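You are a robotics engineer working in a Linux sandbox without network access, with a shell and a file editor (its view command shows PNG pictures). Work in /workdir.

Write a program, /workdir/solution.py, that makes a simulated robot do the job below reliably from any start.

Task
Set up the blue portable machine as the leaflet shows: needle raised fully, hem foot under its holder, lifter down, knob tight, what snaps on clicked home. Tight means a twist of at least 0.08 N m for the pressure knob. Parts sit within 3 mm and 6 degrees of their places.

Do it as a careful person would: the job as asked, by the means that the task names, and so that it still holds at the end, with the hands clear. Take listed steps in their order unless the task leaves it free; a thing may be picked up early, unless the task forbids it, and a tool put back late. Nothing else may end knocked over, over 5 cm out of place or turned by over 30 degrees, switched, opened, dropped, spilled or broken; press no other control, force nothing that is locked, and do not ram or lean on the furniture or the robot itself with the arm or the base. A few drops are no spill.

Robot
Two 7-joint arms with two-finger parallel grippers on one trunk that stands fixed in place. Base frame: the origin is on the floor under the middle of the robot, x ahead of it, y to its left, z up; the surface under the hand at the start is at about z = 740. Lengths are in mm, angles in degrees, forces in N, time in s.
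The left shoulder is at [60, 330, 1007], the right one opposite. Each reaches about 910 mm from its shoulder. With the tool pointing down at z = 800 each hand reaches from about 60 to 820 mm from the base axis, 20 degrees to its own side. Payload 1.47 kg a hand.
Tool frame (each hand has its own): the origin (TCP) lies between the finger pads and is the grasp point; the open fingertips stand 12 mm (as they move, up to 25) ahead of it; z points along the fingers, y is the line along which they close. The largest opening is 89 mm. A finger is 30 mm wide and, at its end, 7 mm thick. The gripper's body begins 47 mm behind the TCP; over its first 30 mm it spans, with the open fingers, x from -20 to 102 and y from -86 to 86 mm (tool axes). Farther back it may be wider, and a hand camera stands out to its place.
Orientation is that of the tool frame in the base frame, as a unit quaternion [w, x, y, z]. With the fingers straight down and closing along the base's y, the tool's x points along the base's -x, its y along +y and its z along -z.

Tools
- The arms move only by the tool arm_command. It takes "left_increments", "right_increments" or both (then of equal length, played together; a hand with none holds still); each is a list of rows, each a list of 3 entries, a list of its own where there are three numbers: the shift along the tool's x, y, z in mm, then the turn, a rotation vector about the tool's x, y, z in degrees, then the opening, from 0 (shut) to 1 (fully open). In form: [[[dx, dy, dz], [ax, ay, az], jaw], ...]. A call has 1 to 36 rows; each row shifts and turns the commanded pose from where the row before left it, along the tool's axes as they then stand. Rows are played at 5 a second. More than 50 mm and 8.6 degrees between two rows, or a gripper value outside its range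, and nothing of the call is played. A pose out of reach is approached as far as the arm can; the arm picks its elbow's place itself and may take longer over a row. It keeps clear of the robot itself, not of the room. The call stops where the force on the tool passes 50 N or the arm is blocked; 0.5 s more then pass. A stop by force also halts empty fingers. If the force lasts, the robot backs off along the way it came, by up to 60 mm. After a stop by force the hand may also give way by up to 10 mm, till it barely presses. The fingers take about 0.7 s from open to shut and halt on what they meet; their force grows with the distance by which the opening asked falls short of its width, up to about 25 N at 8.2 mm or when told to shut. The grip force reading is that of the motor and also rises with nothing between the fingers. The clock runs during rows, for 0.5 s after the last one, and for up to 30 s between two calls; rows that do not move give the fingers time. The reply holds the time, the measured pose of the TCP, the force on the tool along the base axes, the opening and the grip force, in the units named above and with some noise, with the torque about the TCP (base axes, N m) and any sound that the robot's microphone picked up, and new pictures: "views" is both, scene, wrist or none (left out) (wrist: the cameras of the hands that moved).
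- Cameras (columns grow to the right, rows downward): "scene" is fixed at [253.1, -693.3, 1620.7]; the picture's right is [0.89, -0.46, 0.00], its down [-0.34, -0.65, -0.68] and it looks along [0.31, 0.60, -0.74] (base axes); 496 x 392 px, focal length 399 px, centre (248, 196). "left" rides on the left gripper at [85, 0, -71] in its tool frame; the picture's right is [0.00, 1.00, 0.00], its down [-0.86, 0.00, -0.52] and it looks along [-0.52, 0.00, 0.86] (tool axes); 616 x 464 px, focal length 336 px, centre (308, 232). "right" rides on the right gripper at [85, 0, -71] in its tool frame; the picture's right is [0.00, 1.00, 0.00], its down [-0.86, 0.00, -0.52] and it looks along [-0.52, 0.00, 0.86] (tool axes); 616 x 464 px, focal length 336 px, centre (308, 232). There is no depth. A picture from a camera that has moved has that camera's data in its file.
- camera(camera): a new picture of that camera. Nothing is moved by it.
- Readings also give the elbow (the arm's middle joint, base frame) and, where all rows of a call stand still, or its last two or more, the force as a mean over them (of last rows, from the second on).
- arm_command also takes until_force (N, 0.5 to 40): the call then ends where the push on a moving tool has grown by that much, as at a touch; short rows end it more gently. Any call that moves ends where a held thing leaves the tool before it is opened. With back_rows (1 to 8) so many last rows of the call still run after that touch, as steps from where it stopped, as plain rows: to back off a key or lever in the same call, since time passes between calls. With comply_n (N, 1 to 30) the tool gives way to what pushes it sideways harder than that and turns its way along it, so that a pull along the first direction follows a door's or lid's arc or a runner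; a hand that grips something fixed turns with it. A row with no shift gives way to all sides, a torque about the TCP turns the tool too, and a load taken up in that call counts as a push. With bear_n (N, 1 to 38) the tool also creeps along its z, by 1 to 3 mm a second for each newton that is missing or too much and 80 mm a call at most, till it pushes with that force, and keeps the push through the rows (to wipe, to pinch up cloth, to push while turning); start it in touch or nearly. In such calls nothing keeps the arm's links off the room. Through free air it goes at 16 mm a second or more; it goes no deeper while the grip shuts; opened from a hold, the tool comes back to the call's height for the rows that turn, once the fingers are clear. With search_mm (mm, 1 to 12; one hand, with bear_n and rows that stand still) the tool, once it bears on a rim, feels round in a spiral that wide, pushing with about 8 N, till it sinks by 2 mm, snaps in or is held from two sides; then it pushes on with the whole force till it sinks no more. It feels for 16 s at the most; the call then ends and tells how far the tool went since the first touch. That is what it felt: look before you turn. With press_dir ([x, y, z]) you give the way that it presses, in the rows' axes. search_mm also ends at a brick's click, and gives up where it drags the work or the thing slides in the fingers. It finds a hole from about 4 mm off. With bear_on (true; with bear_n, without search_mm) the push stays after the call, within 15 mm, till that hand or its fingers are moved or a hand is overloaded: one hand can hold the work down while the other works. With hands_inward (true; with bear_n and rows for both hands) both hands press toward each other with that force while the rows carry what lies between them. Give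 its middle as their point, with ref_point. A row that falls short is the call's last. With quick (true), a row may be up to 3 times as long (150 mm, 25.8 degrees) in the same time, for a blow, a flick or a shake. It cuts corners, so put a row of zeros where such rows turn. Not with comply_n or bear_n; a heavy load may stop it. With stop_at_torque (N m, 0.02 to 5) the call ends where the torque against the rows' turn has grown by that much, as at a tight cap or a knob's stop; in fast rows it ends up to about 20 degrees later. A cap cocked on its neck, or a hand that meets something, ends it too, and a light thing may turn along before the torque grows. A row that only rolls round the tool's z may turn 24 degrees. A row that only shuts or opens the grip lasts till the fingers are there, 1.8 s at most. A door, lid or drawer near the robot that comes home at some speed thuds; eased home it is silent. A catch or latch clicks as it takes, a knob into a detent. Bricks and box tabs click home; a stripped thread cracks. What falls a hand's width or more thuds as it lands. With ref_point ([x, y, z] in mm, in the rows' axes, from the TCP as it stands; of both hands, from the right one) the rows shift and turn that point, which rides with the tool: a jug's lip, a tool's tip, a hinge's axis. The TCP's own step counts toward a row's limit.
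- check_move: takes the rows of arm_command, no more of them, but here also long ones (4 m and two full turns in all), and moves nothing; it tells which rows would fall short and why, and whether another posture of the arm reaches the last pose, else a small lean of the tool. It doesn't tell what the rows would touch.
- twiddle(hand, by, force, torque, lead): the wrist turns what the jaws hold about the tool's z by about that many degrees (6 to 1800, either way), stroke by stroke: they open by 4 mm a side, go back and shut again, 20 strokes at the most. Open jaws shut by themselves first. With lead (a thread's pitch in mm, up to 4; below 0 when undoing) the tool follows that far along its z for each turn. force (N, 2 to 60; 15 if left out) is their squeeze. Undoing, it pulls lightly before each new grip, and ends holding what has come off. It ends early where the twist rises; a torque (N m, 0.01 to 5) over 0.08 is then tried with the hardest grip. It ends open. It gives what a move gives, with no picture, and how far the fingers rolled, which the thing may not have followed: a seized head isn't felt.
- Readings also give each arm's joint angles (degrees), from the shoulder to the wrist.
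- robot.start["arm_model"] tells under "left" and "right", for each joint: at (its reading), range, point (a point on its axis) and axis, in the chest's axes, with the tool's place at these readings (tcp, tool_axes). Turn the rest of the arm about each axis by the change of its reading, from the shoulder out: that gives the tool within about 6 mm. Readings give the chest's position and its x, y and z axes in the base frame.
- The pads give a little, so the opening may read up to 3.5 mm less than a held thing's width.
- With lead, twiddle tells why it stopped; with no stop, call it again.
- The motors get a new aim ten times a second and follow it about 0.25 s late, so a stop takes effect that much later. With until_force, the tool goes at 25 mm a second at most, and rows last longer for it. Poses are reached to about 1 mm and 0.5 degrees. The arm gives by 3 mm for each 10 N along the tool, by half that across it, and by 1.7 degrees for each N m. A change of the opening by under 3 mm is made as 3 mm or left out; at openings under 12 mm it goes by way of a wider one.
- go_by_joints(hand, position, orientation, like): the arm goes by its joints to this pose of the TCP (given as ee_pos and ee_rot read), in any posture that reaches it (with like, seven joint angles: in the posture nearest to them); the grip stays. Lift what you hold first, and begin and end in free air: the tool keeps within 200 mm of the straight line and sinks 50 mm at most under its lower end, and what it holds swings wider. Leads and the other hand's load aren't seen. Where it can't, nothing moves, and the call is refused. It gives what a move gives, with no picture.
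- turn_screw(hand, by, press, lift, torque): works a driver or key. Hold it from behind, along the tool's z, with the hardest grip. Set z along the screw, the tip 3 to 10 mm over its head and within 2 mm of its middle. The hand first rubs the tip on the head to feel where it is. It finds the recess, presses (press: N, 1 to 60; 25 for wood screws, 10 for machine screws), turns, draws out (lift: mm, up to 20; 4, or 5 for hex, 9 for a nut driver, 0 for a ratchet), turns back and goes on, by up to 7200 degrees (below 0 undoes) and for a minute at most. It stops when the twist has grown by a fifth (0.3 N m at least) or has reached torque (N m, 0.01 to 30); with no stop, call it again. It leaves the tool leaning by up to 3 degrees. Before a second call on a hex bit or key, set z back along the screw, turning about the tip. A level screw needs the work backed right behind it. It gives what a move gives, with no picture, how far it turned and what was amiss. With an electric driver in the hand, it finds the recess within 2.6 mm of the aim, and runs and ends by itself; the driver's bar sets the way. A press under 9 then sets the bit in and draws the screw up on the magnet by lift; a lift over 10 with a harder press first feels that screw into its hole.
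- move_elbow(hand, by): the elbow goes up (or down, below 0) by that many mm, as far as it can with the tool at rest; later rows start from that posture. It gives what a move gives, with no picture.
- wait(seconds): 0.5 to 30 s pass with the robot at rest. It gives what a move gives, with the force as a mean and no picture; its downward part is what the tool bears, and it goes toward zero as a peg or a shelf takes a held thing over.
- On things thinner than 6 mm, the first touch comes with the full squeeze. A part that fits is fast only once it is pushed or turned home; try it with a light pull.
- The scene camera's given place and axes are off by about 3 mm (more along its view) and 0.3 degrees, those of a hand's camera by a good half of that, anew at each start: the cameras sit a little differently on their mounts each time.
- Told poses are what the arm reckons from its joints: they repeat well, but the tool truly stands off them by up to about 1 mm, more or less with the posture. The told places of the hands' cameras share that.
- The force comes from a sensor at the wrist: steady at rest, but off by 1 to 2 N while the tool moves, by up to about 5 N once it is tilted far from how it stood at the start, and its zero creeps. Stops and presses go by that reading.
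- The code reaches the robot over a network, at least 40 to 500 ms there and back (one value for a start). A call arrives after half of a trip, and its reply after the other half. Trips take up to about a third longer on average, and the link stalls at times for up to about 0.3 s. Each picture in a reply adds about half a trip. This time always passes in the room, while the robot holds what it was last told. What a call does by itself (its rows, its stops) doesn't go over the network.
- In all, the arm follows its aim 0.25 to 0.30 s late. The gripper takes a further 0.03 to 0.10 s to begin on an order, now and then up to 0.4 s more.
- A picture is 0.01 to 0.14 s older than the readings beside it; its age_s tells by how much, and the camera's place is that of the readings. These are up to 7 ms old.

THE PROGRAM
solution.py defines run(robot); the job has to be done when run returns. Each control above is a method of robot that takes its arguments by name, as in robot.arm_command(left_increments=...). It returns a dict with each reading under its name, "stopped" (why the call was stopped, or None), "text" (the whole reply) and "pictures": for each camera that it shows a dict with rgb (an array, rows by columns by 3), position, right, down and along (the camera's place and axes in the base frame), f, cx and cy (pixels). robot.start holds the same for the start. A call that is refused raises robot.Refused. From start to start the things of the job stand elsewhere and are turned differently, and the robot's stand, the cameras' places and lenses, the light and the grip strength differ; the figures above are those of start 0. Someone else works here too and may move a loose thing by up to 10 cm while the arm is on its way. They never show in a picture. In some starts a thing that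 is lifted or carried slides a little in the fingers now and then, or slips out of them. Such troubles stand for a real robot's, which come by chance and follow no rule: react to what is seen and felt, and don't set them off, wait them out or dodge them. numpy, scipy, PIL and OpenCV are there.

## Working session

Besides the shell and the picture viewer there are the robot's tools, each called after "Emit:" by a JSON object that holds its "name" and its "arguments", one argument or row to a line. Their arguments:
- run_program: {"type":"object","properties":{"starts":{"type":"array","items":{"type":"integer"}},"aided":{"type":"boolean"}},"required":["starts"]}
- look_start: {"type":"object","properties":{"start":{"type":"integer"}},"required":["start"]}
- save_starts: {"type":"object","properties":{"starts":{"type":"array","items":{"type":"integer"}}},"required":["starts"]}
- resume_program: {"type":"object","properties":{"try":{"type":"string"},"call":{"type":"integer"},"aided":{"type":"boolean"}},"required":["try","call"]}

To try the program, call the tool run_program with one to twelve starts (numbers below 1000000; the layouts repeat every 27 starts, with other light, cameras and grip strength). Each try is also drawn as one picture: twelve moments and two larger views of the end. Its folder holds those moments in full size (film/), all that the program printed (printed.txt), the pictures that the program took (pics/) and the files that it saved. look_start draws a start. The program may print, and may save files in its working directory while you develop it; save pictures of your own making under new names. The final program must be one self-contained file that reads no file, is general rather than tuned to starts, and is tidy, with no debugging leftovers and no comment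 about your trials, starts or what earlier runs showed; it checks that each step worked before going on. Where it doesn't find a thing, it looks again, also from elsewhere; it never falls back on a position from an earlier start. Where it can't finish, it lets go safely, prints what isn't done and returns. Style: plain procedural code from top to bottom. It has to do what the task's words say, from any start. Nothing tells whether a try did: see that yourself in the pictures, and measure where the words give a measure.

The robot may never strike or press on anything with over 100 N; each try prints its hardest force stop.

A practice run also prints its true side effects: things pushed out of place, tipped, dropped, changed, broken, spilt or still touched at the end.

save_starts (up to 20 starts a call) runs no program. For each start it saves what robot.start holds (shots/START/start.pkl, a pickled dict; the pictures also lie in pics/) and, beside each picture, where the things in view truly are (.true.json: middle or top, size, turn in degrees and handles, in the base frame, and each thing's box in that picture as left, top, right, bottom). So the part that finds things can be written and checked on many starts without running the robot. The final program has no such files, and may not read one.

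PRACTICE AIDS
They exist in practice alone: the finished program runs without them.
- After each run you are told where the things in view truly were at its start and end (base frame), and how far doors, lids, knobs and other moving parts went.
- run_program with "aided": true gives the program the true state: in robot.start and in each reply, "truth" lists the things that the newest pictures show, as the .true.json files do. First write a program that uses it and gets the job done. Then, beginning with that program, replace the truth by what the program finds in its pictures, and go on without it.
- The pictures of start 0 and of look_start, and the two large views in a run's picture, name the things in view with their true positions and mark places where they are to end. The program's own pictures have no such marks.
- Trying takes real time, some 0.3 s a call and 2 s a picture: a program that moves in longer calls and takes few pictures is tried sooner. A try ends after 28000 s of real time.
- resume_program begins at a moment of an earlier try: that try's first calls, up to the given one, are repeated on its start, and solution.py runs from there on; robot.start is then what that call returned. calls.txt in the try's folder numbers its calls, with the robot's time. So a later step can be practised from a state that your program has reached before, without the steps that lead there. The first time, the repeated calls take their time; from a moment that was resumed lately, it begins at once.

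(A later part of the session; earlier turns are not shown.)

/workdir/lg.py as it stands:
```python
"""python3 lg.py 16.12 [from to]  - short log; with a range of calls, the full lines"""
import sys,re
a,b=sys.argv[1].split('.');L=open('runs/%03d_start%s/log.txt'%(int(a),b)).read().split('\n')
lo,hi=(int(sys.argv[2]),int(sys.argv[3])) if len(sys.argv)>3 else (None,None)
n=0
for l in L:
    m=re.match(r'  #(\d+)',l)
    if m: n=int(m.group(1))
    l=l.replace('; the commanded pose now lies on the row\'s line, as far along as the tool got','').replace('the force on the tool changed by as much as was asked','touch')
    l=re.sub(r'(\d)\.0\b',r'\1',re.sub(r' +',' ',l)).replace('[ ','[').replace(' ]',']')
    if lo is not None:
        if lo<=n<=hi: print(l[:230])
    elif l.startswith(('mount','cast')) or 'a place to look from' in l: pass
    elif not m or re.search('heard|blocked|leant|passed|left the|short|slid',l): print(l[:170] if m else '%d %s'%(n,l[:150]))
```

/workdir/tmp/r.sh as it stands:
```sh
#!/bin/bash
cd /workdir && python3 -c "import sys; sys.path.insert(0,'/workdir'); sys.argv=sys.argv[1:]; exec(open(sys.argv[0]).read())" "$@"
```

```bash
cd /workdir && cat src/a_base.py src/e_world.py src/g_parts.py src/m_job.py
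```

```text
import contextlib
import heapq

import cv2
import numpy as np
from scipy.spatial.transform import Rotation

X, Y, Z = np.eye(3)
HANDS = ('left', 'right')
TABLE = 740.0
CHANCE = np.random.default_rng(0)
S = {}


class Trouble(Exception):
    """A step did not work out; the text says what was seen or felt."""


class Moved(Trouble):
    """The machine may have been shifted and has to be found anew."""


# ---------------------------------------------------------------- poses

def vec(*v):
    return np.array(v, float)


def unit(v):
    return np.asarray(v, float) / np.linalg.norm(v)


def turn(axis, deg):
    return Rotation.from_rotvec(unit(axis) * np.radians(deg)).as_matrix()


def pose(p=(0, 0, 0), R=np.eye(3)):
    T = np.eye(4)
    T[:3, :3], T[:3, 3] = R, p
    return T


def flat(x, y, z, yaw=0.0):
    return pose((x, y, z), turn(Z, yaw))


def inv(T):
    return pose(-T[:3, :3].T @ T[:3, 3], T[:3, :3].T)


def at(T, p):
    return np.asarray(p, float) @ T[:3, :3].T + T[:3, 3]


def shifted(T, d):
    return pose(T[:3, 3] + d, T[:3, :3])


def swung(T, point, axis, deg):
    R = turn(axis, deg)
    return pose(point - R @ point, R) @ T


def rotvec(R):
    return np.degrees(Rotation.from_matrix(R).as_rotvec())


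def nudge(x):
    """A pose from a shift (mm) and a rotation vector (degrees)."""
    return pose(x[:3], Rotation.from_rotvec(np.radians(x[3:6])).as_matrix())


def yaw_of(T):
    return np.degrees(np.arctan2(T[1, 0], T[0, 0]))


def tilt_of(T):
    return np.degrees(np.arccos(np.clip(T[2, 2], -1, 1)))


def wrap(deg):
    return (deg + 180) % 360 - 180


def aim(heading, lean, roll=180):
    """Tool axes: fingers leaning from straight down toward the heading; roll 180 has the camera on top."""
    return turn(Z, heading) @ turn(Y, -lean) @ np.diag([-1.0, 1.0, -1.0]) @ turn(Z, roll)



# ---------------------------------------------------------------- the machine and the room
# The machine's frame has its origin on the table under the middle of the bobbin pit, x to the back, y to the left.
# DECKS are the heights at which a loose part may lie, the table's and the machine's, with their bounds.

BED, TOP = 62.0, 237.0
STUD, WINDER = vec(56.4, 3.5, 238.8), vec(50.5, -221, 238.5)
SOCKETS = {'left': vec(56.6, -118.5, 247), 'right': vec(56.6, -172.7, 247)}
WHEEL, LIFTER = vec(55, -285, 186), vec(64, -64, 150)
BODY = [(19, 92.5, -40, 39, 120, TOP), (19, 92.5, -256, 39, 163, TOP), (8, 92.5, -262, -173, 0, 163), (24, 86, -290, -256, 155, 217),
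        (-33, 97, -262, 43, 0, BED), (-37, 101, -270, 102, 0, 12), (-17, 64, -76, -52, 145, 155), (42, 64, -8, 12, 70, 120)]
DECKS = {0: (-900, 900, -900, 900), 12: (-37, 101, 43, 102), BED: (-33, 97, -262, 100), TOP: (19, 92.5, -256, 39)}
WALLS = [(-900, 800, 552, 900, 0, 1500), (400, 800, -900, 900, 0, 1500)]
LEAFLET = pose((182, 0, 0), turn(Y, 35)), (0, 150, 118, 560, 0, 310)

TOP_LINES = np.vstack([line((x, -225, TOP), (x, 15, TOP), 40) for x in (18.8, 92.3)])
STUD_EDGES = arc(STUD, 8.8, 30)
WINDER_EDGES = arc(WINDER, 8.15, 28)
SOCKET_EDGES = {side: np.vstack([arc(p, 9, 30), arc(p, 3, 14)]) for side, p in SOCKETS.items()}
RECESS_EDGES = rectangle(-24.6, 24.6, -36.8, 36.8, BED, 2.5)
RING_EDGES = np.vstack([arc(vec(0, 0, 44.3), r, 44) for r in (20.7, 16.8)])
PLATE_EDGES = np.vstack([rectangle(26.4, 76, -32, 32, BED), rectangle(43.2, 45.2, -3.5, 3.5, BED, 1.2)]
                        + [rectangle(33.8, 61.2, s * 4.7, s * 7.05, BED, 2) for s in (1, -1)])
RAIL_EDGES = np.vstack([line((x, 48, z), (x, 93, z), 16) for x, z in ((54.4, 11.8), (54.4, 15.5), (56.2, 18), (71.8, 18))]
                       + [line((57, 93.9, 18), (71, 93.9, 18), 6), line((-15, 101.4, 11.8), (85, 101.4, 11.8), 30)])
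MARKS = np.vstack([TOP_LINES, STUD_EDGES, WINDER_EDGES, *SOCKET_EDGES.values(), RECESS_EDGES, RING_EDGES, PLATE_EDGES, RAIL_EDGES])


def obstacles(but=None):
    """The room as blocks; the table and the trays come first."""
    M = S['machine']
    if M is None:
        return [block(np.eye(4), 250, 1500, -1500, 1500, 0, 1020), block(np.eye(4), -500, 1500, 560, 900, 0, 2000)]
    blocks = [block(S['room'], -900, 800, -900, 900, -200, 0)] + [block(pose(p), -70, 70, -70, 70, 0, 10) for p in S['trays']]
    blocks += [block(S['room'], *wall) for wall in WALLS]
    studs = [(x - 9, x + 9, y - 9, y + 9, TOP, z) for (x, y, _), z in zip([STUD, WINDER, *SOCKETS.values()], (254, 256, 247, 247))]
    blocks += [block(M, *b) for b in BODY + studs] + [block(M @ LEAFLET[0], *LEAFLET[1])]
    things = [(t['kind'], t['T']) for t in S['things'] if t is not but] + [(kind, M @ T) for kind, T in S['fitted'] + S['placed']]
    for kind, T in things:
        blocks += [block(T, *box) for box in PARTS[kind]['boxes']]
    return blocks


# ---------------------------------------------------------------- what the parts look like
# Each part's frame lies on its underside, turned as the machine's frame when the part is in its place.
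# edges: what shows from above; level: the height of the main ones; drums: (radius, from, to) of round bodies;
# patches: points on and around the part with the colours that they may have; size: half length, half width, height;
# stands: the heights over the table at which the part may stand in its tray. A sole is the foot, and a lid the cover, lying upside down.

COLOURS = dict(white=(0.07, -0.13, 0.65, 0.17, 0.17, 0.55), pale=(0.09, -0.15, 0.5, 0.17, 0.19, 0.6),
               cream=(0.11, -0.2, 0.3, 0.1, 0.11, 0.8),
               grey=(0.05, -0.09, -0.25, 0.13, 0.15, 0.65), dark=(0.08, -0.14, -0.8, 0.22, 0.22, 0.9),
               dim=(0, -0.1, -1.2, 0.8, 0.8, 1.7), metal=(0.08, -0.12, 0.4, 0.25, 0.28, 1.1),
               green=(-0.6, -0.58, -0.5, 0.35, 0.3, 0.8), mint=(-0.36, -0.15, -0.3, 0.28, 0.15, 1.1),
               blue=(-0.27, 0.14, 0.0, 0.24, 0.16, 1.0), wood=(0.3, -0.41, -0.3, 0.16, 0.18, 1.0),
               red=(1.1, -0.1, -0.5, 0.6, 0.4, 1.3), yellow=(0.3, -1.3, -0.3, 0.3, 0.65, 1.3))


def ring(r, z):
    return arc(vec(0, 0, z), r, int(12 + 2.4 * r))


def round_part(rims, drums, patches, tray, stands=(4,)):
    size = np.max(drums, 0)[[0, 0, 2]]
    patches = [(ring(r, z), colour) for r, z, colour in patches] + [(ring(size[0] + 6, 0), tray + ' wood')]
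    return dict(edges=np.vstack([ring(*rim) for rim in rims]), level=rims[0][1], drums=drums, patches=patches,
                size=size, boxes=[(-r, r, -r, r, low, high) for r, low, high in drums], stands=stands, yaws=[0])


def flat_part(edges, level, patches, boxes, stands, yaws):
    return dict(edges=np.vstack(edges), level=level, drums=[], patches=patches,
                size=np.max(boxes, 0)[1::2], boxes=boxes, stands=stands, yaws=yaws)


RIB = -22.9
FOOT_OUTLINE = [(17.6, 7.9), (0, 8.2), (-5.2, 7.9), (-10.1, 6.5), (-12.5, 4.8), (-12.4, 1.4), (-17.6, 1.4), (-17.7, -2.6),
                (-11, -2.8), (-3.4, -3.6), (-1.2, -6.4), (17.6, -6.6)]
FOOT_BARS = np.array([(-2.2, y, 1.2) for y in (-2, -1, 0, 1, 2)] + [(18.4, y, 1.9) for y in (-5.5, -4.5, 5, 6, 7)])
PLATE = [rectangle(-24.3, 24.3, -36.5, 36.5, z) for z in (3, 0)]
AROUND_PLATE = [(side, 'mint wood') for side in np.array_split(rectangle(-30, 30, -42, 42, 2), 4)]
SOLE = np.array([[(x, y, 4.5) for x in np.arange(0.5, 15, 1.5)] for y in (-4, -2, 0, 2)])
PARTS = {
    'case': round_part([(16.15, 13), (12.25, 13)], [(16.15, 0, 13)], [(14, 13, 'dark')], 'mint'),
    'bobbin': round_part([(10.3, 11.5), (2.85, 11.5)], [(10.3, 0, 11.5)], [(6.8, 11.5, 'white'), (0.6, 11.5, 'dim')], 'mint'),
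    'knob': round_part([(11, 16), (12.85, 13.8)], [(12.85, 0, 13.8), (11, 0, 16)], [(8, 16, 'metal'), (1, 16, 'metal')], 'mint'),
    'post': round_part([(7.9, 13), (2.55, 74.3)], [(7.9, 10, 13), (2.9, 0, 74)],
                       [(5.5, 13, 'pale'), (0.5, 45, 'pale grey'), (0.5, 73, 'pale')], 'grey', (7,)),
    'felt': round_part([(14.9, 5), (3.3, 5)], [(14.9, 0, 5)], [(10, 5, 'green')], 'grey', (12, 4)),
    'reel': round_part([(15, 42), (4.3, 42)], [(15, 0, 42)], [(12, 42, 'white'), (7, 42, 'white')], 'grey'),
    'cap': round_part([(15.6, 4), (6.9, 14), (3, 14)], [(15.6, 0, 4), (6.9, 0, 14)], [(12, 4, 'dark'), (5, 14, 'dark')], 'grey'),
    'foot': flat_part(
        [outline([(x, y, 1.2) for x, y in FOOT_OUTLINE], 1.2), line((19, -6.3, 2.6), (19, 7.7, 2.6), 12), rectangle(-3.2, -1.1, -3.3, 3.4, 1.2, 1)], 1.2,
        [(rectangle(2, 15, -3, 6, 2), 'metal'), (line((-5, -1, 2), (-15, -0.5, 2)), 'metal')]
        + [(line(a, b), 'mint wood') for a, b in (((-18, 13, 0), (22, 13, 0)), ((-18, -11, 0), (22, -11, 0)), ((24, -8, 2), (24, 10, 2)))],
        [(-18, 19, -6.6, 8, 0, 5)], (16, 4), range(0, 360, 8)),
    'sole': flat_part(
        [outline([(x, -y, 4.5) for x, y in FOOT_OUTLINE], 1.2), rectangle(-3.2, -1.1, -3.4, 3.3, 4.5, 1)], 4.5,
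        [(SOLE.reshape(-1, 3), 'metal dark red'), (line((-5, 1, 4.5), (-15, 0.5, 4.5)), 'metal dark red')]
        + [(line(a, b), 'mint wood') for a, b in (((-18, -13, 2), (22, -13, 2)), ((-18, 11, 2), (22, 11, 2)), ((24, -10, 4), (24, 8, 4)))],
        [(-18, 19, -8, 6.6, 0, 5)], (4,), range(0, 360, 8)),
    'cover': flat_part(
        PLATE + [rectangle(-12.6, 12.6, RIB - 2.6, RIB + 2.6, 12, 2)], 3,
        [(rectangle(-19, 19, -12, 31, 3), 'grey'), (rectangle(-20, 20, -33, -14, 3), 'grey')] + AROUND_PLATE,
        [(-24.3, 24.3, -36.5, 36.5, 0, 3), (-12.6, 12.6, RIB - 2.6, RIB + 2.6, 3, 12)], (0,), range(0, 180, 6)),
    'lid': flat_part(PLATE, 3, [(rectangle(-19, 19, -31, 31, 3), 'grey')] + AROUND_PLATE, [(-24.3, 24.3, -36.5, 36.5, 0, 3)], (5,), range(0, 180, 6)),
    'extension': flat_part(
        [line((-64.4, -28.3, 49.3), (64.4, -28.3, 49.3), 36), line((-45.4, 28.3, 49.3), (45.4, 28.3, 49.3), 26)]
        + [line((x, -28.3, 49.3), (x, 9.3, 49.3), 12) for x in (-64.4, 64.4)]
        + [arc(vec(x, 9.3, 49.3), 19, 9, a, a + 90) for x, a in ((45.4, 0), (-45.4, 90))], 49.3,
        [(rectangle(-55, 55, -20, 18, 50, 8), 'white'), (rectangle(-30, 30, -5, 5, 50, 8), 'white cream'),
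         (rectangle(-80, 80, -44, 44, 25, 8), 'mint wood')],
        [(-65, 65, -28.5, 28.5, 0, 50)], (0,), range(0, 180, 4)),
}
PARTS['post']['held'] = dict(edges=np.vstack([ring(2.55, 74.3), arc(13 * Z, 7.9, 140), arc(13 * Z, 2.5, 20)]), drums=[(2.2, 13, 74)])
ROUND = [kind for kind in PARTS if PARTS[kind]['drums']]
FEET, COVERS, OVERTURNED = ['foot', 'sole'], ['cover', 'lid'], ['sole', 'lid']
# ---------------------------------------------------------------- the job

TRIES = 9


def part_step(name, kind, seat, holds, entry, **more):
    """One part of the leaflet.

    seat: its place in the machine's frame; entry: how high over that it first meets the machine;
    stuck: from what height on it has not found its way in; past: how far beyond the seat the fingers may aim;
    rise, up, back: where the tool waits over the seat and looks from; push: the forces that it gets while still held;
    press: the opening and the height at which fingertips can press on it; topples: it may be let go only once it is fast;
    swings: angles by which the tool must be able to turn about the seat."""
    step = dict(name=name, kind=kind, kinds=[kind], seat=flat(*seat), holds=holds, other_holds=[], entry=entry, stuck=3.5, past=2.5,
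                rise=entry + 12, up=8, back=48, slide=0, free=seat[2] > TOP, swings=(), snaps=False, push=(), press=None,
                topples=False, place=put_on, finish=see_home)
    return {**step, **more}


def part_steps():
    """The parts in the leaflet's order."""
    def holds(width, height, *leans):
        return [hold(width, height, lean, cost=25 * k) for k, lean in enumerate(leans)]

    def on_post(side, z):
        return (*SOCKETS[side][:2], z)

    cover_holds = [hold(5.2, 4.4, lean, 0, RIB, yaw, range(-57, 58, 3), cost=abs(lean - 25))
                   for yaw in (0, 180) for lean in (10, 25, 38, 50, 56, 62)]
    cover_holds += [hold(25.2, 4.4, lean, 0, RIB, yaw + skew, cost=abs(lean - 25) + 3 * abs(skew) + 20)
                    for yaw in (90, -90) for skew in range(-27, 28, 9) for lean in (10, 25, 38, 52, 60)]
    extension_holds = {yaw: [hold(57, 26, lean, x, 0, yaw, (0, -10, 10), cost=abs(x) + abs(lean - 25))
                             for lean in (0, 25, 40, 55) for x in (0, -20, 20)] for yaw in (0, 180)}
    end_holds = [hold(57, 37, lean, x, 0, yaw, (0, -10, 10, -20, 20), cost=100 + abs(x))
                 for lean in (0, 3, 15, 40, 60) for x in (-46, -36, 36, 46) for yaw in (0, 180)]
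    foot_holds = [hold(12.5, -1.5, lean, 7, 0, yaw, range(-30, 31, 10), cost=lean) for yaw in (0, 180) for lean in (10, 25, 45, 60)]
    foot_holds += [hold(36, -1.5, lean, 0.7, 0, yaw, cost=120 + lean) for yaw in (90, -90) for lean in (10, 25, 45, 60)]
    return [
        part_step('bobbin case', 'case', (0, 0, 38.5), holds(32.5, 7.5, 52), 6, rise=32, press=(24, 13)),
        part_step('wound bobbin', 'bobbin', (0, 0, 42.2), holds(20.8, 6.5, 52), 9.5, rise=28, stuck=7, past=-3.8, thread='red'),
        part_step('hook cover', 'cover', (0, 0, 58.5), [hold(5.2, 4.4, 52, 1, RIB)], 4, kinds=COVERS,
                  other_holds=cover_holds, back=62, stuck=2.8, snaps=True, press=(0, 3)),
        part_step('bed extension', 'extension', (33, 71.5, 12), extension_holds[0], 7, other_holds=extension_holds[180] + end_holds,
                  rise=25, slide=17, back=70, up=35, finish=push_along),
        part_step('empty bobbin', 'bobbin', WINDER, holds(20.8, 1.2, 40, 52, 64), 17.5,
                  stuck=6, snaps=True, push=(25,), press=(8, 11.5), thread=None),
        part_step('pressure knob', 'knob', STUD, holds(26, 3, 27, 38), 15, stuck=10, swings=(45, -45), finish=tighten),
        *[part_step(side + ' spool post', 'post', on_post(side, 238.5), holds(6, 14, 42, 54), 8.5,
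                    stuck=5.5, snaps=True, push=(25, 31, 37), press=(8, 13), topples=True) for side in HANDS],
        *[part_step(side + ' felt', 'felt', on_post(side, 251.5), holds(29.5, -1.5, 40, 52), 62, stuck=25, press=(10, 5)) for side in HANDS],
        *[part_step(colour + ' reel', 'reel', on_post(side, 256.5), holds(30, 14, 40, 52), 57, stuck=25, press=(10, 42), thread=colour)
          for side, colour in zip(HANDS, ('red', 'yellow'))],
        *[part_step(side + ' spool cap', 'cap', on_post(side, 298.5), holds(14, 4.5, 40, 52), 15,
                    stuck=11, snaps=True, push=(18,), press=(16, 4)) for side in HANDS],
        part_step('hem foot', 'foot', (46.2, 0, BED), [hold(12.5, -1.5, 67, 2)], 0,
                  kinds=FEET, other_holds=foot_holds, rise=2, back=60, up=22, place=slip_under, finish=set_straight),
    ]


def fit(step):
    """Bring a part to its seat, unless it was last seen there, and make it fast."""
    if not S['placed'] or any(map(holding, HANDS)):
        S['placed'] = []
        step['place'](fetch(step), step)
    step['finish'](step)


def persist(action, *what):
    """Do something, trying again after trouble."""
    moved = False
    for S['setbacks'] in range(TRIES):
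        try:
            if moved:
                find_machine()
                moved = False
            return action(*what)
        except Trouble as trouble:
            for hand in HANDS:
                holding(hand)
                back_out(hand)
            if S['setbacks'] == TRIES - 1:
                raise
            print('Trying again:', trouble)
            moved = moved or isinstance(trouble, Moved)


def run(robot):
    *steps, foot = part_steps()
    todo = [(step['name'], fit, step) for step in steps] + [('needle', raise_needle), (foot['name'], fit, foot), ('lifter', lower_lifter)]
    try:
        begin(robot)
        notice(find_machine(), PARTS, S['machine'][:3, 3], 450)
        S['views'] = [survey(*view) for view in AROUND[2::-1]]
        while todo:
            persist(*todo[0][1:])
            todo.pop(0)
    except Trouble as trouble:
        print('Giving up: %s. Not done: %s.' % (trouble, ', '.join(job[0] for job in todo)))
    for hand in HANDS:
        try:
            if holding(hand):
                set_down(hand)
            park(hand)
        except Trouble as trouble:
            print('While clearing the hands:', trouble)
```

```bash
cd /workdir && cat src/h_find.py src/i_look.py
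```

```text
# ---------------------------------------------------------------- finding things

SURE = 0.55


def likeness(tones, colours):
    """How well tones (red and blue over green, and brightness, as logarithms) match any of the named colours, 0 to 1."""
    ranges = [np.reshape(COLOURS[colour], (2, 3)) for colour in colours.split()]
    return np.max([np.exp(-np.sum(((tones - middle) / spread) ** 4, -1)) for middle, spread in ranges], 0)


def coloured(pic, points, colour, unseen=0.0):
    """The share of those points in view that have the colour; it tends to unseen where few of them are in view."""
    seen = shows(pic, points)
    missing = max(0, 0.3 * len(seen) - seen.sum())
    return (np.sum(likeness(sample(pic['tone'], project(pic, points)), colour) * seen) + unseen * missing) / (seen.sum() + missing)


def glitter(pic, T):
    """How busy with mirror images a foot at T is in the calmest of its thirds, 0 to 1."""
    points = np.array([[(x + k, y, 2) for k in range(8) for y in np.linspace(*span, 10)]
                       for x, span in ((-10, (-2, 4)), (0, (-5, 6)), (9, (-5, 6)))])
    shades = [sample(pic['tone'], project(pic, at(T, points + 1.5 * d)))[..., 2] for d in (X, -X, Y, -Y)]
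    return np.mean(np.tanh(np.ptp(shades, axis=0) / 0.4) * shows(pic, at(T, points)), 1).min()


def colour_match(pic, kind, T, deck):
    """How well the colours on a part at T, and on the table around it as far as that shows, are what they should be; a sole is smooth."""
    if deck and kind in FEET:
        return np.clip(3.3 * glitter(pic, T) - 1.3, 0, 1)
    patches = [(at(T, p[:, :3]), colour) for p, colour in PARTS[kind]['patches'] if not (deck and 'wood' in colour)]
    rough = np.abs(np.diff(sample(pic['tone'], project(pic, at(T, SOLE)))[..., 2], 2)).mean() if kind == 'sole' else 0
    return np.clip(1.15 - 5 * rough, 0, 1) * np.prod([min(1.0, 0.1 + 1.4 * coloured(pic, p, colour, 0.5 * ('wood' in colour))) for p, colour in patches])


def in_sight(points, eye, shape):
    """Which points the round bodies of a part do not hide from the eye; all in the part's frame."""
    sight, seen = eye - points, np.ones(len(points), bool)
    for r, low, high in shape['drums']:
        for z in np.linspace(low, high, 4 + int(high - low) // 3):
            s = (z - points[:, 2]) / sight[:, 2]
            seen &= (s < 1e-3) | (np.linalg.norm(points[:, :2] + s[:, None] * sight[:, :2], axis=1) > r + 0.2)
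    return seen


def edges_seen(shape, T, pic):
    """The edges of a thing at pose T that the thing itself does not hide from the camera."""
    model, eye = shape['edges'], at(inv(T), pic['T'][:3, 3])
    p = model[:, :3]
    seen = in_sight(p, eye, shape)
    if not p[:, 2].all():
        wall = np.sum(np.cross(model[:, 3:], Z) * (eye - p), 1) > 0
        seen = np.where(p[:, 2] == 0, wall, ~wall | (p[:, 2] != shape['level']))
    return model[seen]


def fit_part(pics, shape, T, spread, reaches=(4, 2.5, 1.5)):
    """The pose near T that fits the pictures, and how well; spread is in the part's axes, mm and degrees."""
    models = [edges_seen(shape, T, pic) for pic in pics]
    x, share = fit_edges(pics, lambda x: [placed(T @ nudge(x), m) for m in models], spread, reaches)
    return T @ nudge(x), share


def spots(pic, edges, z, yaws, centre, half):
    """The level poses (at height z, within half of centre) at which most of these edges lie on the picture's."""
    cell = max(0.5, np.linalg.norm(vec(*centre[:2], z) - pic['T'][:3, 3]) / pic['f'], np.abs(edges[:, :2]).max() / 45)
    n = int(np.linalg.norm(edges[:, :2], axis=1).max() / cell) + 3
    k = np.arange(-int(half / cell) - n, int(half / cell) + n + 1) * cell
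    grid = np.stack(np.broadcast_arrays(centre[0] + k[:, None], centre[1] + k[None, :], z), -1)
    image = np.log(cv2.GaussianBlur(sample(pic['soft'], project(pic, grid)), (0, 0), 0.8) + 20)
    gx, gy = np.gradient(image, axis=(0, 1))
    weight = cv2.erode(shows(pic, grid).astype(np.uint8), np.ones((3, 3), np.uint8)) / (np.sum(gx ** 2 + gy ** 2, -1) + 0.004)
    field = [(f * weight).astype(np.float32) for f in (np.sum(gy ** 2 - gx ** 2, -1), -2 * np.sum(gx * gy, -1))]
    best, turned = np.full(weight.shape, -1.0), np.zeros(weight.shape)
    for yaw in yaws:
        e = placed(flat(0, 0, 0, yaw), edges)
        kernels = np.zeros((2, 2 * n + 1, 2 * n + 1), np.float32)
        i, j = (np.round(e[:, :2] / cell).astype(int) + n).T
        for kernel, value in zip(kernels, (e[:, 3] ** 2 - e[:, 4] ** 2, 2 * e[:, 3] * e[:, 4])):
            np.add.at(kernel, (i, j), value / len(e))
        score = sum(cv2.filter2D(f, -1, kernel, borderType=cv2.BORDER_CONSTANT) for f, kernel in zip(field, kernels))
        turned[score > best] = yaw
        best = np.maximum(best, score)
    i, j = np.nonzero((best >= cv2.dilate(best, np.ones((7, 7), np.uint8))) & (best > 0.12))
    return [flat(*grid[i[m], j[m]], turned[i[m], j[m]]) for m in np.argsort(-best[i, j])[:80]]


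def flips(kind):
    return (0, 180) if kind in ('cover', 'extension') else (0,)


def on_deck(T, deck):
    """Whether T lies within the deck's bounds, and not on the feed slots, which look much like a foot."""
    x, y, _ = at(inv(S['machine']), T[:3, 3])
    return DECKS[deck][0] < x < DECKS[deck][1] and DECKS[deck][2] < y < DECKS[deck][3] and not (deck == BED and np.hypot(x - 46, y) < 13)


def candidates(pic, kind, centre, half, deck):
    """Where a part of this kind may stand in the picture, as pairs of score and pose; plain shapes, which fit many things, score less."""
    shape, out = PARTS[kind], []
    main = shape['edges'][np.abs(shape['edges'][:, 2] - shape['level']) < 1.9]
    lean = 8 if kind in COVERS else 0.1
    places = spots(pic, main, TABLE + (deck or shape['stands'][0]) + shape['level'], shape['yaws'], centre, half)
    places = [P @ flat(0, 0, -shape['level'], yaw) for P in places if on_deck(P, deck) for yaw in flips(kind)]
    for T in [T for T in places if colour_match(pic, kind, T, deck) > 0.2][:8]:
        T, share = fit_part([pic], shape, T, (3, 3, 1 if deck else 5, lean, lean, 0.01 if kind in ROUND else 5), (5, 3, 2, 1.5))
        support = edge_support(pic, placed(T, edges_seen(shape, T, pic)))
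        plain = dict(knob=0.8, lid=np.interp(tilt_of(T), (2, 5), (0.6, 0.85))).get(kind, 1)
        out.append((np.sqrt(support * share) * colour_match(pic, kind, T, deck) * plain, T))
    return out


def radius(kind):
    return PARTS[kind]['size'][:2].max()


def apart(A, B):
    return np.linalg.norm(A[:2, 3] - B[:2, 3])


def thread(pic, kind, T):
    """How red and how yellow the side of a bobbin or reel is, where it faces the camera."""
    r, _, height = PARTS[kind]['size']
    toward = np.degrees(np.arctan2(*(pic['T'][:2, 3] - T[:2, 3])[::-1]))
    points = np.vstack([arc(T[:3, 3] + k * height * Z, r - 1.2, 9, toward - 45, toward + 45)[:, :3] for k in (0.15, 0.3, 0.45)])
    return {colour: coloured(pic, points, colour) for colour in ('red', 'yellow')}


def masked(pic, T, boxes):
    """The picture with these boxes, given in the frame T, masked."""
    pic = dict(pic, hidden=pic['hidden'].copy())
    for box in boxes:
        corners = at(T, corners_of(*box))
        edges = np.linspace(corners[:, None], corners[None], 30).reshape(-1, 3)
        front = edges[at(inv(pic['T']), edges)[:, 2] > 15]
        if len(front):
            veil(pic, front)
    return pic


def in_the_open(pic, deck=0):
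    """The picture with the leaflet masked, and all of the machine that stands higher than the deck."""
    for kind, T in S['fitted']:
        pic = masked(pic, S['machine'] @ T, [box for box in PARTS[kind]['boxes'] if T[2, 3] + box[5] > deck + 1])
    return masked(masked(pic, S['machine'], [box for box in BODY if box[5] > deck]), S['machine'] @ LEAFLET[0], LEAFLET[1:])


def notice(pic, kinds, centre, half, deck=0):
    """Bring the list of loose things up to date with these kinds around the centre, on the table also the round ones; gives those seen."""
    pic, found, kept = in_the_open(pic, deck), [], []
    kinds = [kind for kind in PARTS if (kind in kinds or (kind in ROUND and not deck)) and (kind not in OVERTURNED or S['lost'] is not None)]
    seen = [(score, kind, T) for kind in kinds for score, T in candidates(pic, kind, centre, half, deck)]
    known = [t for t in S['things'] if t['score'] > 0.8]
    for score, kind, T in sorted(seen, key=lambda c: -c[0] - 0.2 * any(t['kind'] == c[1] and apart(t['T'], c[2]) < 5 for t in known)):
        if score > 0.42 and all(apart(T, t['T']) > 0.7 * max(radius(kind), radius(t['kind'])) for t in found):
            found.append(dict(kind=kind, T=T, deck=deck, score=score, checked=False, **thread(pic, kind, T)))
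    for old in S['things']:
        same = [t for t in found if t['kind'] == old['kind'] and apart(t['T'], old['T']) < 12]
        for t in same:
            t.update({key: max(t[key], old[key]) for key in ('red', 'yellow', 'score', 'checked')})
        near = np.linalg.norm(old['T'][:3, 3] - pic['T'][:3, 3]) < (260 if old['score'] > SURE else 480)
        near = near and old['deck'] == deck and np.abs(old['T'][:2, 3] - centre[:2]).max() < half
        gone = near and old['kind'] in kinds and shows(pic, at(old['T'], PARTS[old['kind']]['edges'][:, :3])).mean() > 0.8
        if not same and not gone:
            kept.append(old)
    S['things'] = found + kept
    for t in [] if deck else found:
        spot = vec(*t['T'][:2, 3], TABLE)
        if coloured(pic, spot + ring(radius(t['kind']) + 8, 0)[:, :3], 'wood') < 0.3 and all(np.linalg.norm(spot - p) > 30 for p in S['trays']):
            S['trays'].append(spot)
    return found


def seen_at(pic, shape, T, z):
    """The level pose at height z that looks like T in the picture."""
    top = on_level(pic, project(pic, at(T, shape['level'] * Z)), z + shape['level'])
    return flat(*top[:2], z, yaw_of(T))


def locate(pics, kind, T, deck):
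    """The exact pose of a loose part near T, from pictures taken close by, and how well it fits."""
    shape, pics, floor = PARTS[kind], [in_the_open(pic, deck) for pic in pics], TABLE + deck
    twist = 0.01 if kind in ROUND else 4
    if kind in COVERS:
        level = [seen_at(pics[0], shape, T, floor + z) for z in (0, 6, 12)]
        guesses = level + [level[1] @ nudge(vec(0, 0, 2, a, b, 0)) for a, b in ((12, 0), (-12, 0), (0, 16), (0, -16))]
        fits = [fit_part(pics, shape, G @ flat(0, 0, 0, yaw), (4, 4, 6, 10, 10, 4), (8, 5, 3, 1.5)) for G in guesses for yaw in flips(kind)]
        T, share = max(fits, key=lambda fit: fit[1])
        if tilt_of(T) > 3 or T[2, 3] > floor + 3:
            return T, share
    T, share = fit_part(pics, shape, flat(*T[:3, 3], yaw_of(T)), (3, 3, 5, 0.01, 0.01, twist), (7, 4, 2.5, 1.5))
    around = arc(vec(*T[:2, 3], TABLE), radius(kind) + 8, 40)[:, :3]
    stands = [0] if deck or max(coloured(pic, around, 'wood') for pic in pics) > 0.7 else shape['stands']
    fits = [fit_part(pics, shape, seen_at(pics[0], shape, T, floor + z), (3, 3, 0.01, 0.01, 0.01, twist)) for z in stands]
    Q, best = fits[np.argmax([fit[1] - (0.1 if len(pics) > 1 else 0.4) * k for k, fit in enumerate(fits)])]
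    return (T, share) if len(pics) > 1 and share > best + 0.1 and abs(T[2, 3] - Q[2, 3]) > 4 else (Q, best)


def marks_seen(pic, M):
    """The edges of the machine at pose M, and of the parts on it, as far as those parts do not hide them."""
    eye, marks = at(inv(M), pic['T'][:3, 3]), MARKS
    for kind, T in S['fitted']:
        if kind == 'cover':
            marks = marks[np.any(np.abs(marks[:, :2]) > (25, 37), 1) | (marks[:, 2] > TOP - 1)]
        marks = marks[in_sight(at(inv(T), marks[:, :3]), at(inv(T), eye), PARTS[kind])]
        marks = np.vstack([marks, placed(T, edges_seen(PARTS[kind], M @ T, pic))])
    return marks


def machine_in(pic):
    """The middle of the largest blue patch, and the machine's pose if its top shows whole; None for what is not seen."""
    mask = cv2.morphologyEx((likeness(pic['tone'], 'blue') > 0.4).astype(np.uint8), cv2.MORPH_OPEN, np.ones((5, 5), np.uint8))
    count, labels, stats, _ = cv2.connectedComponentsWithStats(mask)
    large = [k for k in range(1, count) if stats[k, 4] > 1500]
    if not large:
        return None, None
    points = on_level(pic, np.argwhere(np.isin(labels, large))[::7, ::-1], TABLE + TOP)[:, :2]
    (x, y), (a, b), yaw = cv2.minAreaRect(points.astype(np.float32))
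    if not 255 < max(a, b) < 330:
        return vec(x, y), None
    M = flat(x, y, TABLE, (yaw + 90 * (a > b) + 90) % 180 - 90) @ flat(min(a, b) / 2 - 92.3, 108, 0)
    edges = marks_seen(pic, M)
    edges = edges[edges[:, 2] > TOP - 1]
    guesses = [M @ flat(dx, dy, 0, dyaw) for dx in range(-9, 10, 3) for dy in range(-15, 16, 3) for dyaw in (-2, 0, 2)]
    M = guesses[np.argmax(edge_support(pic, np.array([placed(G, edges) for G in guesses]), 2.0))]
    x, share = fit_edges([pic], lambda x: [placed(M @ flat(*x), edges)], (4, 4, 0.01, 2), (6, 4, 2.5, 1.5))
    return points.mean(0), M @ flat(*x) if share > 0.45 else None


# ---------------------------------------------------------------- looking around

AROUND = [(-40, 270, 340), (0, -390, 340), (-190, -20, 340), (200, 0, 470), (200, -260, 470),
          (-210, 270, 340), (-210, -320, 340), (60, 400, 340), (130, -480, 340), (-120, -560, 340)]
ON_MACHINE = [(10, 10, 210, BED), (10, -140, 230, BED), (55, -50, 230, TOP), (55, -170, 230, TOP), (30, 75, 230, 12)]


def bearing(hand, point):
    return np.degrees(np.arctan2(*(point - SHOULDER[hand])[1::-1]))


def ahead(T):
    """The level direction in which a leaning tool points."""
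    return unit((T[:3, 0] + T[:3, 2]) * (1, 1, 0))


def lean_of(T):
    return 180 - tilt_of(T)


def view_pose(target, distance, R):
    """The tool's pose, with these axes, at which its camera looks at the target from that distance."""
    camera = pose(R=R) @ MOUNT
    return pose(target - camera[:3, 2] * distance - camera[:3, 3], R)


def look_at(target, distance, leans=(31, 40), hands=HANDS):
    options = [dict(hand=hand, way=[view_pose(target, distance + more, aim(heading, lean))], width=S[hand]['width'], margin=12,
                    cost=0.5 * abs(heading) + more + 3 * abs(lean - leans[0]) + 0.1 * np.linalg.norm(target - SHOULDER[hand]),
                    **({} if S[hand]['held'] else dict(gape=WIDEST)))
               for hand in hands for lean in leans for heading in range(-75, 76, 15) for more in (0, 70)]
    return look(begin_at(options, 'a place to look from')['hand'])


def calibrate(hand):
    for shift in (0 * X, -50 * X, 60 * Z, 80 * X):
        go(hand, shifted(here(hand), shift))
        pic = look(hand)
        mount = mount_error(pic)
        if mount is not None:
            S[hand].update(mount=mount, cast=colour_cast(pic))
            return
    raise Trouble('the %s camera does not show its own fingers clearly' % hand)


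def begin(robot):
    S.update(robot=robot, clicks=0, setbacks=0, machine=None, room=None, things=[], trays=[], fitted=[], placed=[], lost=None, sore=[], missed=[], views=[])
    for hand in HANDS:
        S[hand] = dict(jaw=WIDEST, held=None, way=None, mount=np.zeros(6), cast=np.zeros(3))
    note(robot.start)
    for hand in HANDS:
        S[hand]['rest'] = S[hand]['joints']
    for hand in HANDS:
        rest = pose((440, 0.95 * SHOULDER[hand][1], 1130), aim(0, 31))
        S[hand]['rest'] = best_posture(hand, [rest], obstacles())[0]
        park(hand)
        calibrate(hand)
        park(hand)


def find_machine():
    """Look down on the table till the machine's top shows whole; gives that picture."""
    for y in (30, 250, -250):
        target = vec(590, y, TABLE)
        for distance in (500, 540, 470):
            pic = look_at(target, distance)
            middle, M = machine_in(pic)
            if M is not None:
                S.update(machine=M, room=pose(M[:3, 3]) if S['room'] is None else S['room'])
                return pic
            if middle is None:
                break
            target = vec(middle[0] - 30, middle[1], TABLE)
    raise Trouble('the blue machine is not to be seen')


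def glance(target, distance, leans, kinds, reach, deck):
    """Note the loose things of these kinds within reach of a target; gives the picture, or None if there is no way to take it."""
    try:
        pic = look_at(target, distance, leans)
    except Trouble as trouble:
        print('A view is left out:', trouble)
        return None
    notice(pic, kinds, target, reach, deck)
    return pic


def survey(x, y, distance, deck=0, kinds=PARTS):
    """Look for loose things around a point of the machine's frame."""
    leans = (52, 60) if deck == BED else (40, 31, 48) if x > 150 else (31, 40)
    return glance(at(S['machine'], (x, y, deck)), distance, leans, kinds if deck else PARTS, 230, deck)


def thread_of(thing):
    return max(('red', 'yellow'), key=thing.get) if max(thing['red'], thing['yellow']) > 0.15 else None


def seek(step):
    """The known things that may be the step's part; till there is one, looks around, first where a part was last lost."""
    views = [(*view, 0) for view in AROUND] + ON_MACHINE
    if S['lost'] is not None:
        views = sorted(views + [(*S['lost'][:2], 300, 0)], key=lambda view: np.linalg.norm(S['lost'][:2] - view[:2]))
    views += [(x + 40, y + 50, distance - 60, 0) for x, y, distance in AROUND]
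    while True:
        things = [thing for thing in S['things'] if thing['kind'] in step['kinds']]
        fitting = [thing for thing in things if thread_of(thing) == step.get('thread', thread_of(thing))]
        unsure = [thing for thing in things if not (thread_of(thing) or thing['checked'])]
        if any(thing['score'] > SURE or len(views) <= len(AROUND) for thing in fitting):
            return fitting
        if unsure:
            unsure[0]['checked'] = True
            glance(unsure[0]['T'][:3, 3], 200, (62, 0) if 'thread' in step else (31, 48), step['kinds'], 130, unsure[0]['deck'])
        elif views:
            survey(*views.pop(0), step['kinds'])
        else:
            raise Trouble('the %s is not to be seen' % step['name'])


def find_marks(pic, centre, least=0.4):
    """Correct the machine's pose by what the picture shows of it around a point of its frame."""
    M = flat(*S['machine'][:2, 3], TABLE, yaw_of(S['machine']))
    marks = marks_seen(pic, M)
    marks = marks[np.all(np.abs(marks[:, :3] - centre) < (75, 75, 90), 1)]
    if centre[2] < TOP - 20:
        pic = masked(pic, M, BODY[:1])
        marks = marks[(marks[:, 2] > 25) | (centre[1] > 45)]

    def model(x):
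        return placed(M @ pose(centre) @ flat(*x) @ pose(-centre), marks)

    grid = [vec(x, y, 0, 0) for x in np.arange(-6, 6.1, 0.75) for y in np.arange(-6, 6.1, 0.75)]
    support = edge_support(pic, np.array([model(x) for x in grid])) - 0.006 * np.linalg.norm(grid, axis=1)
    x, share = fit_edges([pic], lambda x: [model(x)], (3, 3, 0.6, 0.4), (3, 2, 1.5), grid[np.argmax(support)])
    if share < least:
        raise Moved('the machine does not show where it stood')
    S['machine'] = M @ pose(centre) @ flat(*x) @ pose(-centre)
    return x, share
```

```bash
cd /workdir && cat tmp/brief.sh; tmp/brief.sh 55.2 | tail -70
```

```text
#!/bin/bash
# short view of a foot experiment
for s in "$@"; do echo "--- $s"; python3 lg.py $s | grep -vE "OTHER POSTURE|refused|out of reach|machine|^[0-9]+ +(File|raise|try|~|take|persist|return|Traceback)" | sed -E 's/(bobbin|knob|case|extension|cover|felt|reel|cap|post)\([^)]*\) ?//g; s/\[[-0-9, ]+\]\)//; s/(bobbin|knob|case|extension|cover)\(.*//; s/; the commanded.*//' | grep -vE "notice [0-9.]+s *$" | cut -c1-130; done
--- 55.2
20 notice 5.3s reel(653,-345,744|0 0.89 red
24 notice 5.4s foot(475,223,755|33 0.80) 
24 ===== fit hook cover call 24 t 49 cpu 26
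25 begin_at the hook cover 0.1s ('left', 'cost 79', 'head 157 lean 42', 
27 locate cover [422. 285.2 744.7 -7.9 8.6 157.4] 0.98 
30 locate cover [422.2 285.1 745.2 -8.5 9.1 157.3] 0.89 
40 DROP cover at [448.4 145.9 897.8] lean 21
 #41 t81 l [448.4 145.9 897.8] F [-0.6 -0.1 0.1] tz 0.01 w 13.9 heard: thud
42 begin_at the place of the hook cover 0.8s the held thing left the tool
42 !! Trying again: the held thing left the tool
46 notice 9.4s foot(475,223,754|33 0.90) lid(440,104,745|161 0.72)
48 begin_at the hook cover 0.3s ('left', 'cost 155', 'head -108 lean 58', 
50 !! Trying again: the hook cover is not where it was seen
52 begin_at the hook cover 0.3s ('right', 'cost 123', 'head -20 lean 52', 
54 notice 2.6s lid(440,104,744|160 0.70)
54 !! Trying again: the hook cover is not where it was seen
56 begin_at the hook cover 0.3s ('left', 'cost 230', 'head -109 lean 59', 
58 !! Trying again: the hook cover is not where it was seen
60 begin_at the hook cover 0.2s ('right', 'cost 91', 'head -20 lean 52', 
62 notice 2.8s lid(440,104,744|160 0.72)
62 !! Trying again: the hook cover is not where it was seen
64 begin_at the hook cover 0.3s ('left', 'cost 206', 'head -109 lean 59', 
66 !! Trying again: the hook cover is not where it was seen
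68 begin_at the hook cover 0.2s ('right', 'cost 111', 'head -20 lean 52', 
70 notice 2.8s lid(440,104,744|160 0.71)
70 !! Trying again: the hook cover is not where it was seen
72 begin_at the hook cover 0.3s ('left', 'cost 246', 'head -109 lean 59', 
74 !! Trying again: the hook cover is not where it was seen
76 begin_at the hook cover 0.3s ('right', 'cost 182', 'head -18 lean 52', 
78 notice 2.7s lid(441,104,743|160 0.72)
78 !! Not done: hook cover the hook cover is not where it was seen
78 ===== fit bed extension call 78 t 189 cpu 67
80 begin_at the bed extension 0.8s ('left', 'cost 422', 'head 18 lean 24', 
82 locate extension [396.3 -153.5 740. -0. -0. -161.4] 0.94 
85 locate extension [396.6 -153. 740. -0. 0. -161.4] 0.87 
100 DROP extension at [451.4 -22.5 859.8] lean 19
102 begin_at a bare place on the table 0.4s the held thing left the tool
102 !! Trying again: the held thing left the tool
106 notice 9.4s foot(475,224,755|30 0.90) lid(440,105,744|160 0.
109 begin_at the bed extension 0.1s ('left', 'cost 108', 'head 60 lean 39', 
111 locate extension [458.8 -13.2 740. -0. 0. 60.5] 0.95 
114 locate extension [458.9 -12.7 740. 0. -0. 60.5] 0.84 
120 DROP extension at [382.3 28.9 877.2] lean 40
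122 begin_at the place of the bed extension 0.2s the held thing left the tool
122 !! Trying again: the held thing left the tool
126 notice 9.3s foot(475,224,754|33 0.90) 
129 begin_at the bed extension 0.3s ('left', 'cost 136', 'head 73 lean 40', 
131 locate extension [386.2 47.1 740. 0. 0. 63.1] 0.62 
134 locate extension [387.4 49.4 740. 0. 0. 63.1] 0.37 
146 begin_at the place of the bed extension 0.3s ('left', 'cost 109', 'head 0 lean 39', 
148 held moved [-0.1 -0. 2.7 0. -3.9 -0.6] 0.87
148 marks [0.5 -1.3 0.6 0.1] 0.75 M [592.7 -15.6 740.6] 0.01
151 held moved [-0.8 -0. 3.2 0. -2.2 -0.7] 0.88
153  height 10
154  height 0.8
154  height 0.8
157 begin_at the place of the bed extension 0.1s ('left', 'cost 103', 'head 0 lean 40', 
159 marks [0.7 -0.1 0.6 -0.3] 0.83 M [593. -15.5 740.6] -0.32
159 inspect [-1.2 16.3 -0.6 0.3 -0.3 0.8] 0.94
160 begin_at the side of the extension 0.1s ('left', 'cost 45', 'head -26 lean 30', 
168 begin_at the place of the bed extension 0.6s ('left', 'cost 128', 'head 0 lean 40', 
171 inspect [0.2 0.4 -0.6 0.4 0.2 0.3] 0.92
171 fitted bed extension [0.2 0.4 -0.6 0.4 0.2 0.3] clicks 0
174 
```

```bash
cd /workdir && python3 lg.py 55.2 40 62 | cut -c1-220; cat tmp/t22.py; cat tmp/t73.py; cat tmp/footpics.py
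```

```text
 #40 t80 l [448.4 145.9 897.8] F [-0.3 0. 0.] tz 0.01 w 6 
DROP cover at [448.4 145.9 897.8] lean 21
 #41 t81 l [448.4 145.9 897.8] F [-0.6 -0.1 0.1] tz 0.01 w 13.9 heard: thud
 #42 t82 l [448.3 145.9 897.8] F [-0.3 0.1 0.] tz 0.01 w 0 
begin_at the place of the hook cover 0.8s the held thing left the tool
!! Trying again: the held thing left the tool
 #43 t85 l [417.2 128. 935.7] F [0.3 0.5 0.3] tz -0.01 w 0 travel 
 #44 t86 l [417.6 127.7 936.2] F [0.4 0.4 0.5] tz -0.01 w 88.8 
begin_at a place to look from 0.2s ('left', 'cost 84', 'head 30 lean 31', [39, -15, 3, 143, -39, 49, 97])
 #45 t87 l [417.6 127.7 936.2] F [0.4 0.4 0.1] tz -0.01 w 88.8 
 #46 P9 picture left w 88.8
notice 9.4s bobbin(569,201,743|0 1.00 red) bobbin(520,168,742|0 1.00 ) case(539,265,742|0 0.93) foot(475,223,754|33 0.90) lid(440,104,745|161 0.72)
 #47 t98 l [417.3 127.9 975.8] F [0.2 0.4 0.3] tz -0.01 w 88.8 travel 
 #48 t104 l [471.3 194.3 813.5] F [0.5 0.9 -1.] tz 0.03 w 88.8 
begin_at the hook cover 0.3s ('left', 'cost 155', 'head -108 lean 58', [-6, 28, -0, 120, 53, 76, -149])
 #49 t105 l [470.9 193.9 813.7] F [0.4 0.8 -0.7] tz 0.03 w 88.8 
 #50 P10 picture left w 88.8
notice 2.6s bobbin(519,168,743|0 1.00 ) cover(439,103,745|-18 0.65)
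!! Trying again: the hook cover is not where it was seen
 #51 t112 l [440.2 313.6 1129.6] F [0.5 -0.1 0.3] tz -0.01 w 88.8 travel 
 #52 t116 r [353.3 120.4 829.3] F [0. 0. 0.2] tz -0.01 w 88.8 travel 
begin_at the hook cover 0.3s ('right', 'cost 123', 'head -20 lean 52', [80, 26, -6, 116, -66, 56, 146])
 #53 t117 r [353.7 120. 829.4] F [-0.1 0. 0.4] tz -0.01 w 88.8 
 #54 P11 picture right w 88.8
notice 2.6s bobbin(569,202,743|0 1.00 red) bobbin(519,169,743|0 1.00 ) lid(440,104,744|160 0.70)
!! Trying again: the hook cover is not where it was seen
 #55 t124 r [439.9 -313.4 1129.9] F [0.1 0.3 0.1] tz -0.01 w 88.8 travel 
 #56 t128 l [472. 194.9 810.3] F [0.8 1.1 -1.] tz 0.01 w 88.8 travel 
begin_at the hook cover 0.3s ('left', 'cost 230', 'head -109 lean 59', [-7, 29, 1, 118, 53, 77, -150])
 #57 t129 l [471.8 194.9 810.5] F [1.1 1. -0.6] tz 0.01 w 88.8 
 #58 P12 picture left w 88.8
notice 2.6s bobbin(520,168,743|0 1.00 ) cover(439,103,744|-19 0.65)
!! Trying again: the hook cover is not where it was seen
 #59 t136 l [439.9 313.5 1129.8] F [1.2 -0.1 0.1] tz -0.01 w 88.8 travel 
 #60 t140 r [353.5 120.1 828.1] F [0.3 0.1 0.4] tz -0.01 w 88.8 travel 
begin_at the hook cover 0.2s ('right', 'cost 91', 'head -20 lean 52', [83, 27, -10, 117, -65, 55, 146])
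 #61 t141 r [353.9 120.4 828.9] F [0.2 0.2 0.1] tz -0.01 w 88.8 
 #62 P13 picture right w 88.8
notice 2.8s bobbin(569,202,743|0 1.00 red) bobbin(520,169,743|0 1.00 ) lid(440,104,744|160 0.72)
!! Trying again: the hook cover is not where it was seen
exec(open('tmp/footpics.py').read())
import sys
ims=[]
for a in sys.argv[2:]:
    r,k=a.split(':'); p=pic(r,int(k)); ims.append(show(p,[],r=None,s=float(sys.argv[1]),text=a))
sheet(ims,3)
exec(open('tmp/footpics.py').read())
import re,sys
def setup(r):
    M=machine_truth(r)
    S.update(machine=M,room=pose(M[:3,3]),things=[],trays=[],fitted=[],placed=[],lost=None,sore=[],missed=[],setbacks=0)
def one(r,k):
    p=in_the_open(pic(r,k)); c=on_level(p,p['centre'],TABLE); out=[]
    for kind in COVERS:
        cs=sorted(candidates(p,kind,c,230,0),key=lambda c:-c[0]); f=[]
        for s,T in cs:
            if s>0.36 and all(apart(T,U)>25 for _,U in f): f.append((s,T))
        out.append(' '.join('%.2f(%d,%d,%d|%d t%.0f)'%(s,*T[:3,3],yaw_of(T),np.degrees(np.arccos(T[2,2]))) for s,T in f))
    if out[0] or out[1]: print(r,k,out[0],' | lid ',out[1])
if sys.argv[1]=='u':
    for r in ('52.8','52.1','52.19'):
        setup(r); n=len(picfiles(r))
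        for k in range(n-5,n): one(r,k)
else:
  for d in sorted(glob.glob('runs/%s_*'%sys.argv[1])):
    r='%d.%s'%(int(d[5:8]),d.split('start')[1]); setup(r)
    L=printed(r); i=L.find('fit hook cover'); m=re.findall(r'P(\d+) picture',L[i:])[0]
    for k in [3,4,5,int(m)]: one(r,k)
from dv import *
import re
def footpics():
    out=[]
    for d in sorted(glob.glob('runs/0[2-9][0-9]_*')):
        if not os.path.exists(d+'/log.txt'): continue
        r='%d.%s'%(int(d[5:8]),d.split('start')[1])
        L=open(d+'/log.txt').read()
        i=L.find('fit hem foot')
        if i<0 or int(d[5:8])<25: continue
        L=L[i:]; j=L.find('=====',10); L=L[:j] if j>0 else L
        lines=L.split('\n')
        for k,l in enumerate(lines):
            m=re.search(r'P(\d+) picture',l)
            if m:
                tag=lines[k+1].split(' ')[0]
                out.append((r,int(m.group(1)),tag,lines[k+1],lines[k+2]))
    return out
def machine_at(r,k):
    L=printed(r); L=L[:L.find(' P%d picture'%k)]
    m=re.findall(r'marks .* M \[(.*)\] (\S+)',L)[-1]
    return flat(*map(float,m[0].split()),float(m[1]))
def rect(p,P,models=(),z=1.2,hx=26,hy=13,text=''):
    xs=np.arange(hx,-hx,-0.1); ys=np.arange(hy,-hy,-0.1)
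    grid=np.stack(np.broadcast_arrays(xs[:,None],ys[None,:],z),-1)
    im=sample(p['rgb'],project(p,at(P,grid)),cv2.INTER_CUBIC)[:,:,::-1]
    im=np.clip(255*(im/255.*1.3)**0.75,0,255).astype(np.uint8).copy()
    for m in models:
        for x,y,_ in at(inv(P),on_level(p,project(p,m[:,:3]),P[2,3]+z)): cv2.circle(im,(int((hy-y)*10),int((hx-x)*10)),1,(0,255,0),-1)
    cv2.putText(im,text,(2,14),0,0.5,(0,255,255),1)
    return im
def sheet(ims,n):
    while len(ims)%n: ims.append(0*ims[0])
    cv2.imwrite('tmp/o.png',np.vstack([np.hstack(ims[i:i+n]) for i in range(0,len(ims),n)]))
def allfoot(r):
    L=printed(r); i=L.find('fit hem foot'); L=L[i:]; j=L.find('=====',10); L=L[:j]
    lines=L.split('\n'); ims=[]
    for k,l in enumerate(lines):
        m=re.search(r'#(\d+) P(\d+) picture',l)
        if not m: continue
        n=int(m.group(2)); p=pic(r,n); lean=np.degrees(np.arccos(-p['tool'][2,2]))
        if lines[k+1].startswith('held') and lean>60:
            P=p['tool']@inv(hold(11,1,lean,2)['G'])
        elif lines[k+1].startswith('foot offset'):
            P=machine_at(r,n)@flat(47,0,BED)
        else: continue
        ims.append(rect(p,P,[placed(P,PARTS['foot']['edges'])],text='%s #%s w%.1f'%(r,m.group(1),p['width'])))
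    return ims
```

```bash
cd /workdir && tmp/r.sh tmp/t22.py 0.9 55.2:9 55.2:10 55.2:11
```

```text
(no output)
```

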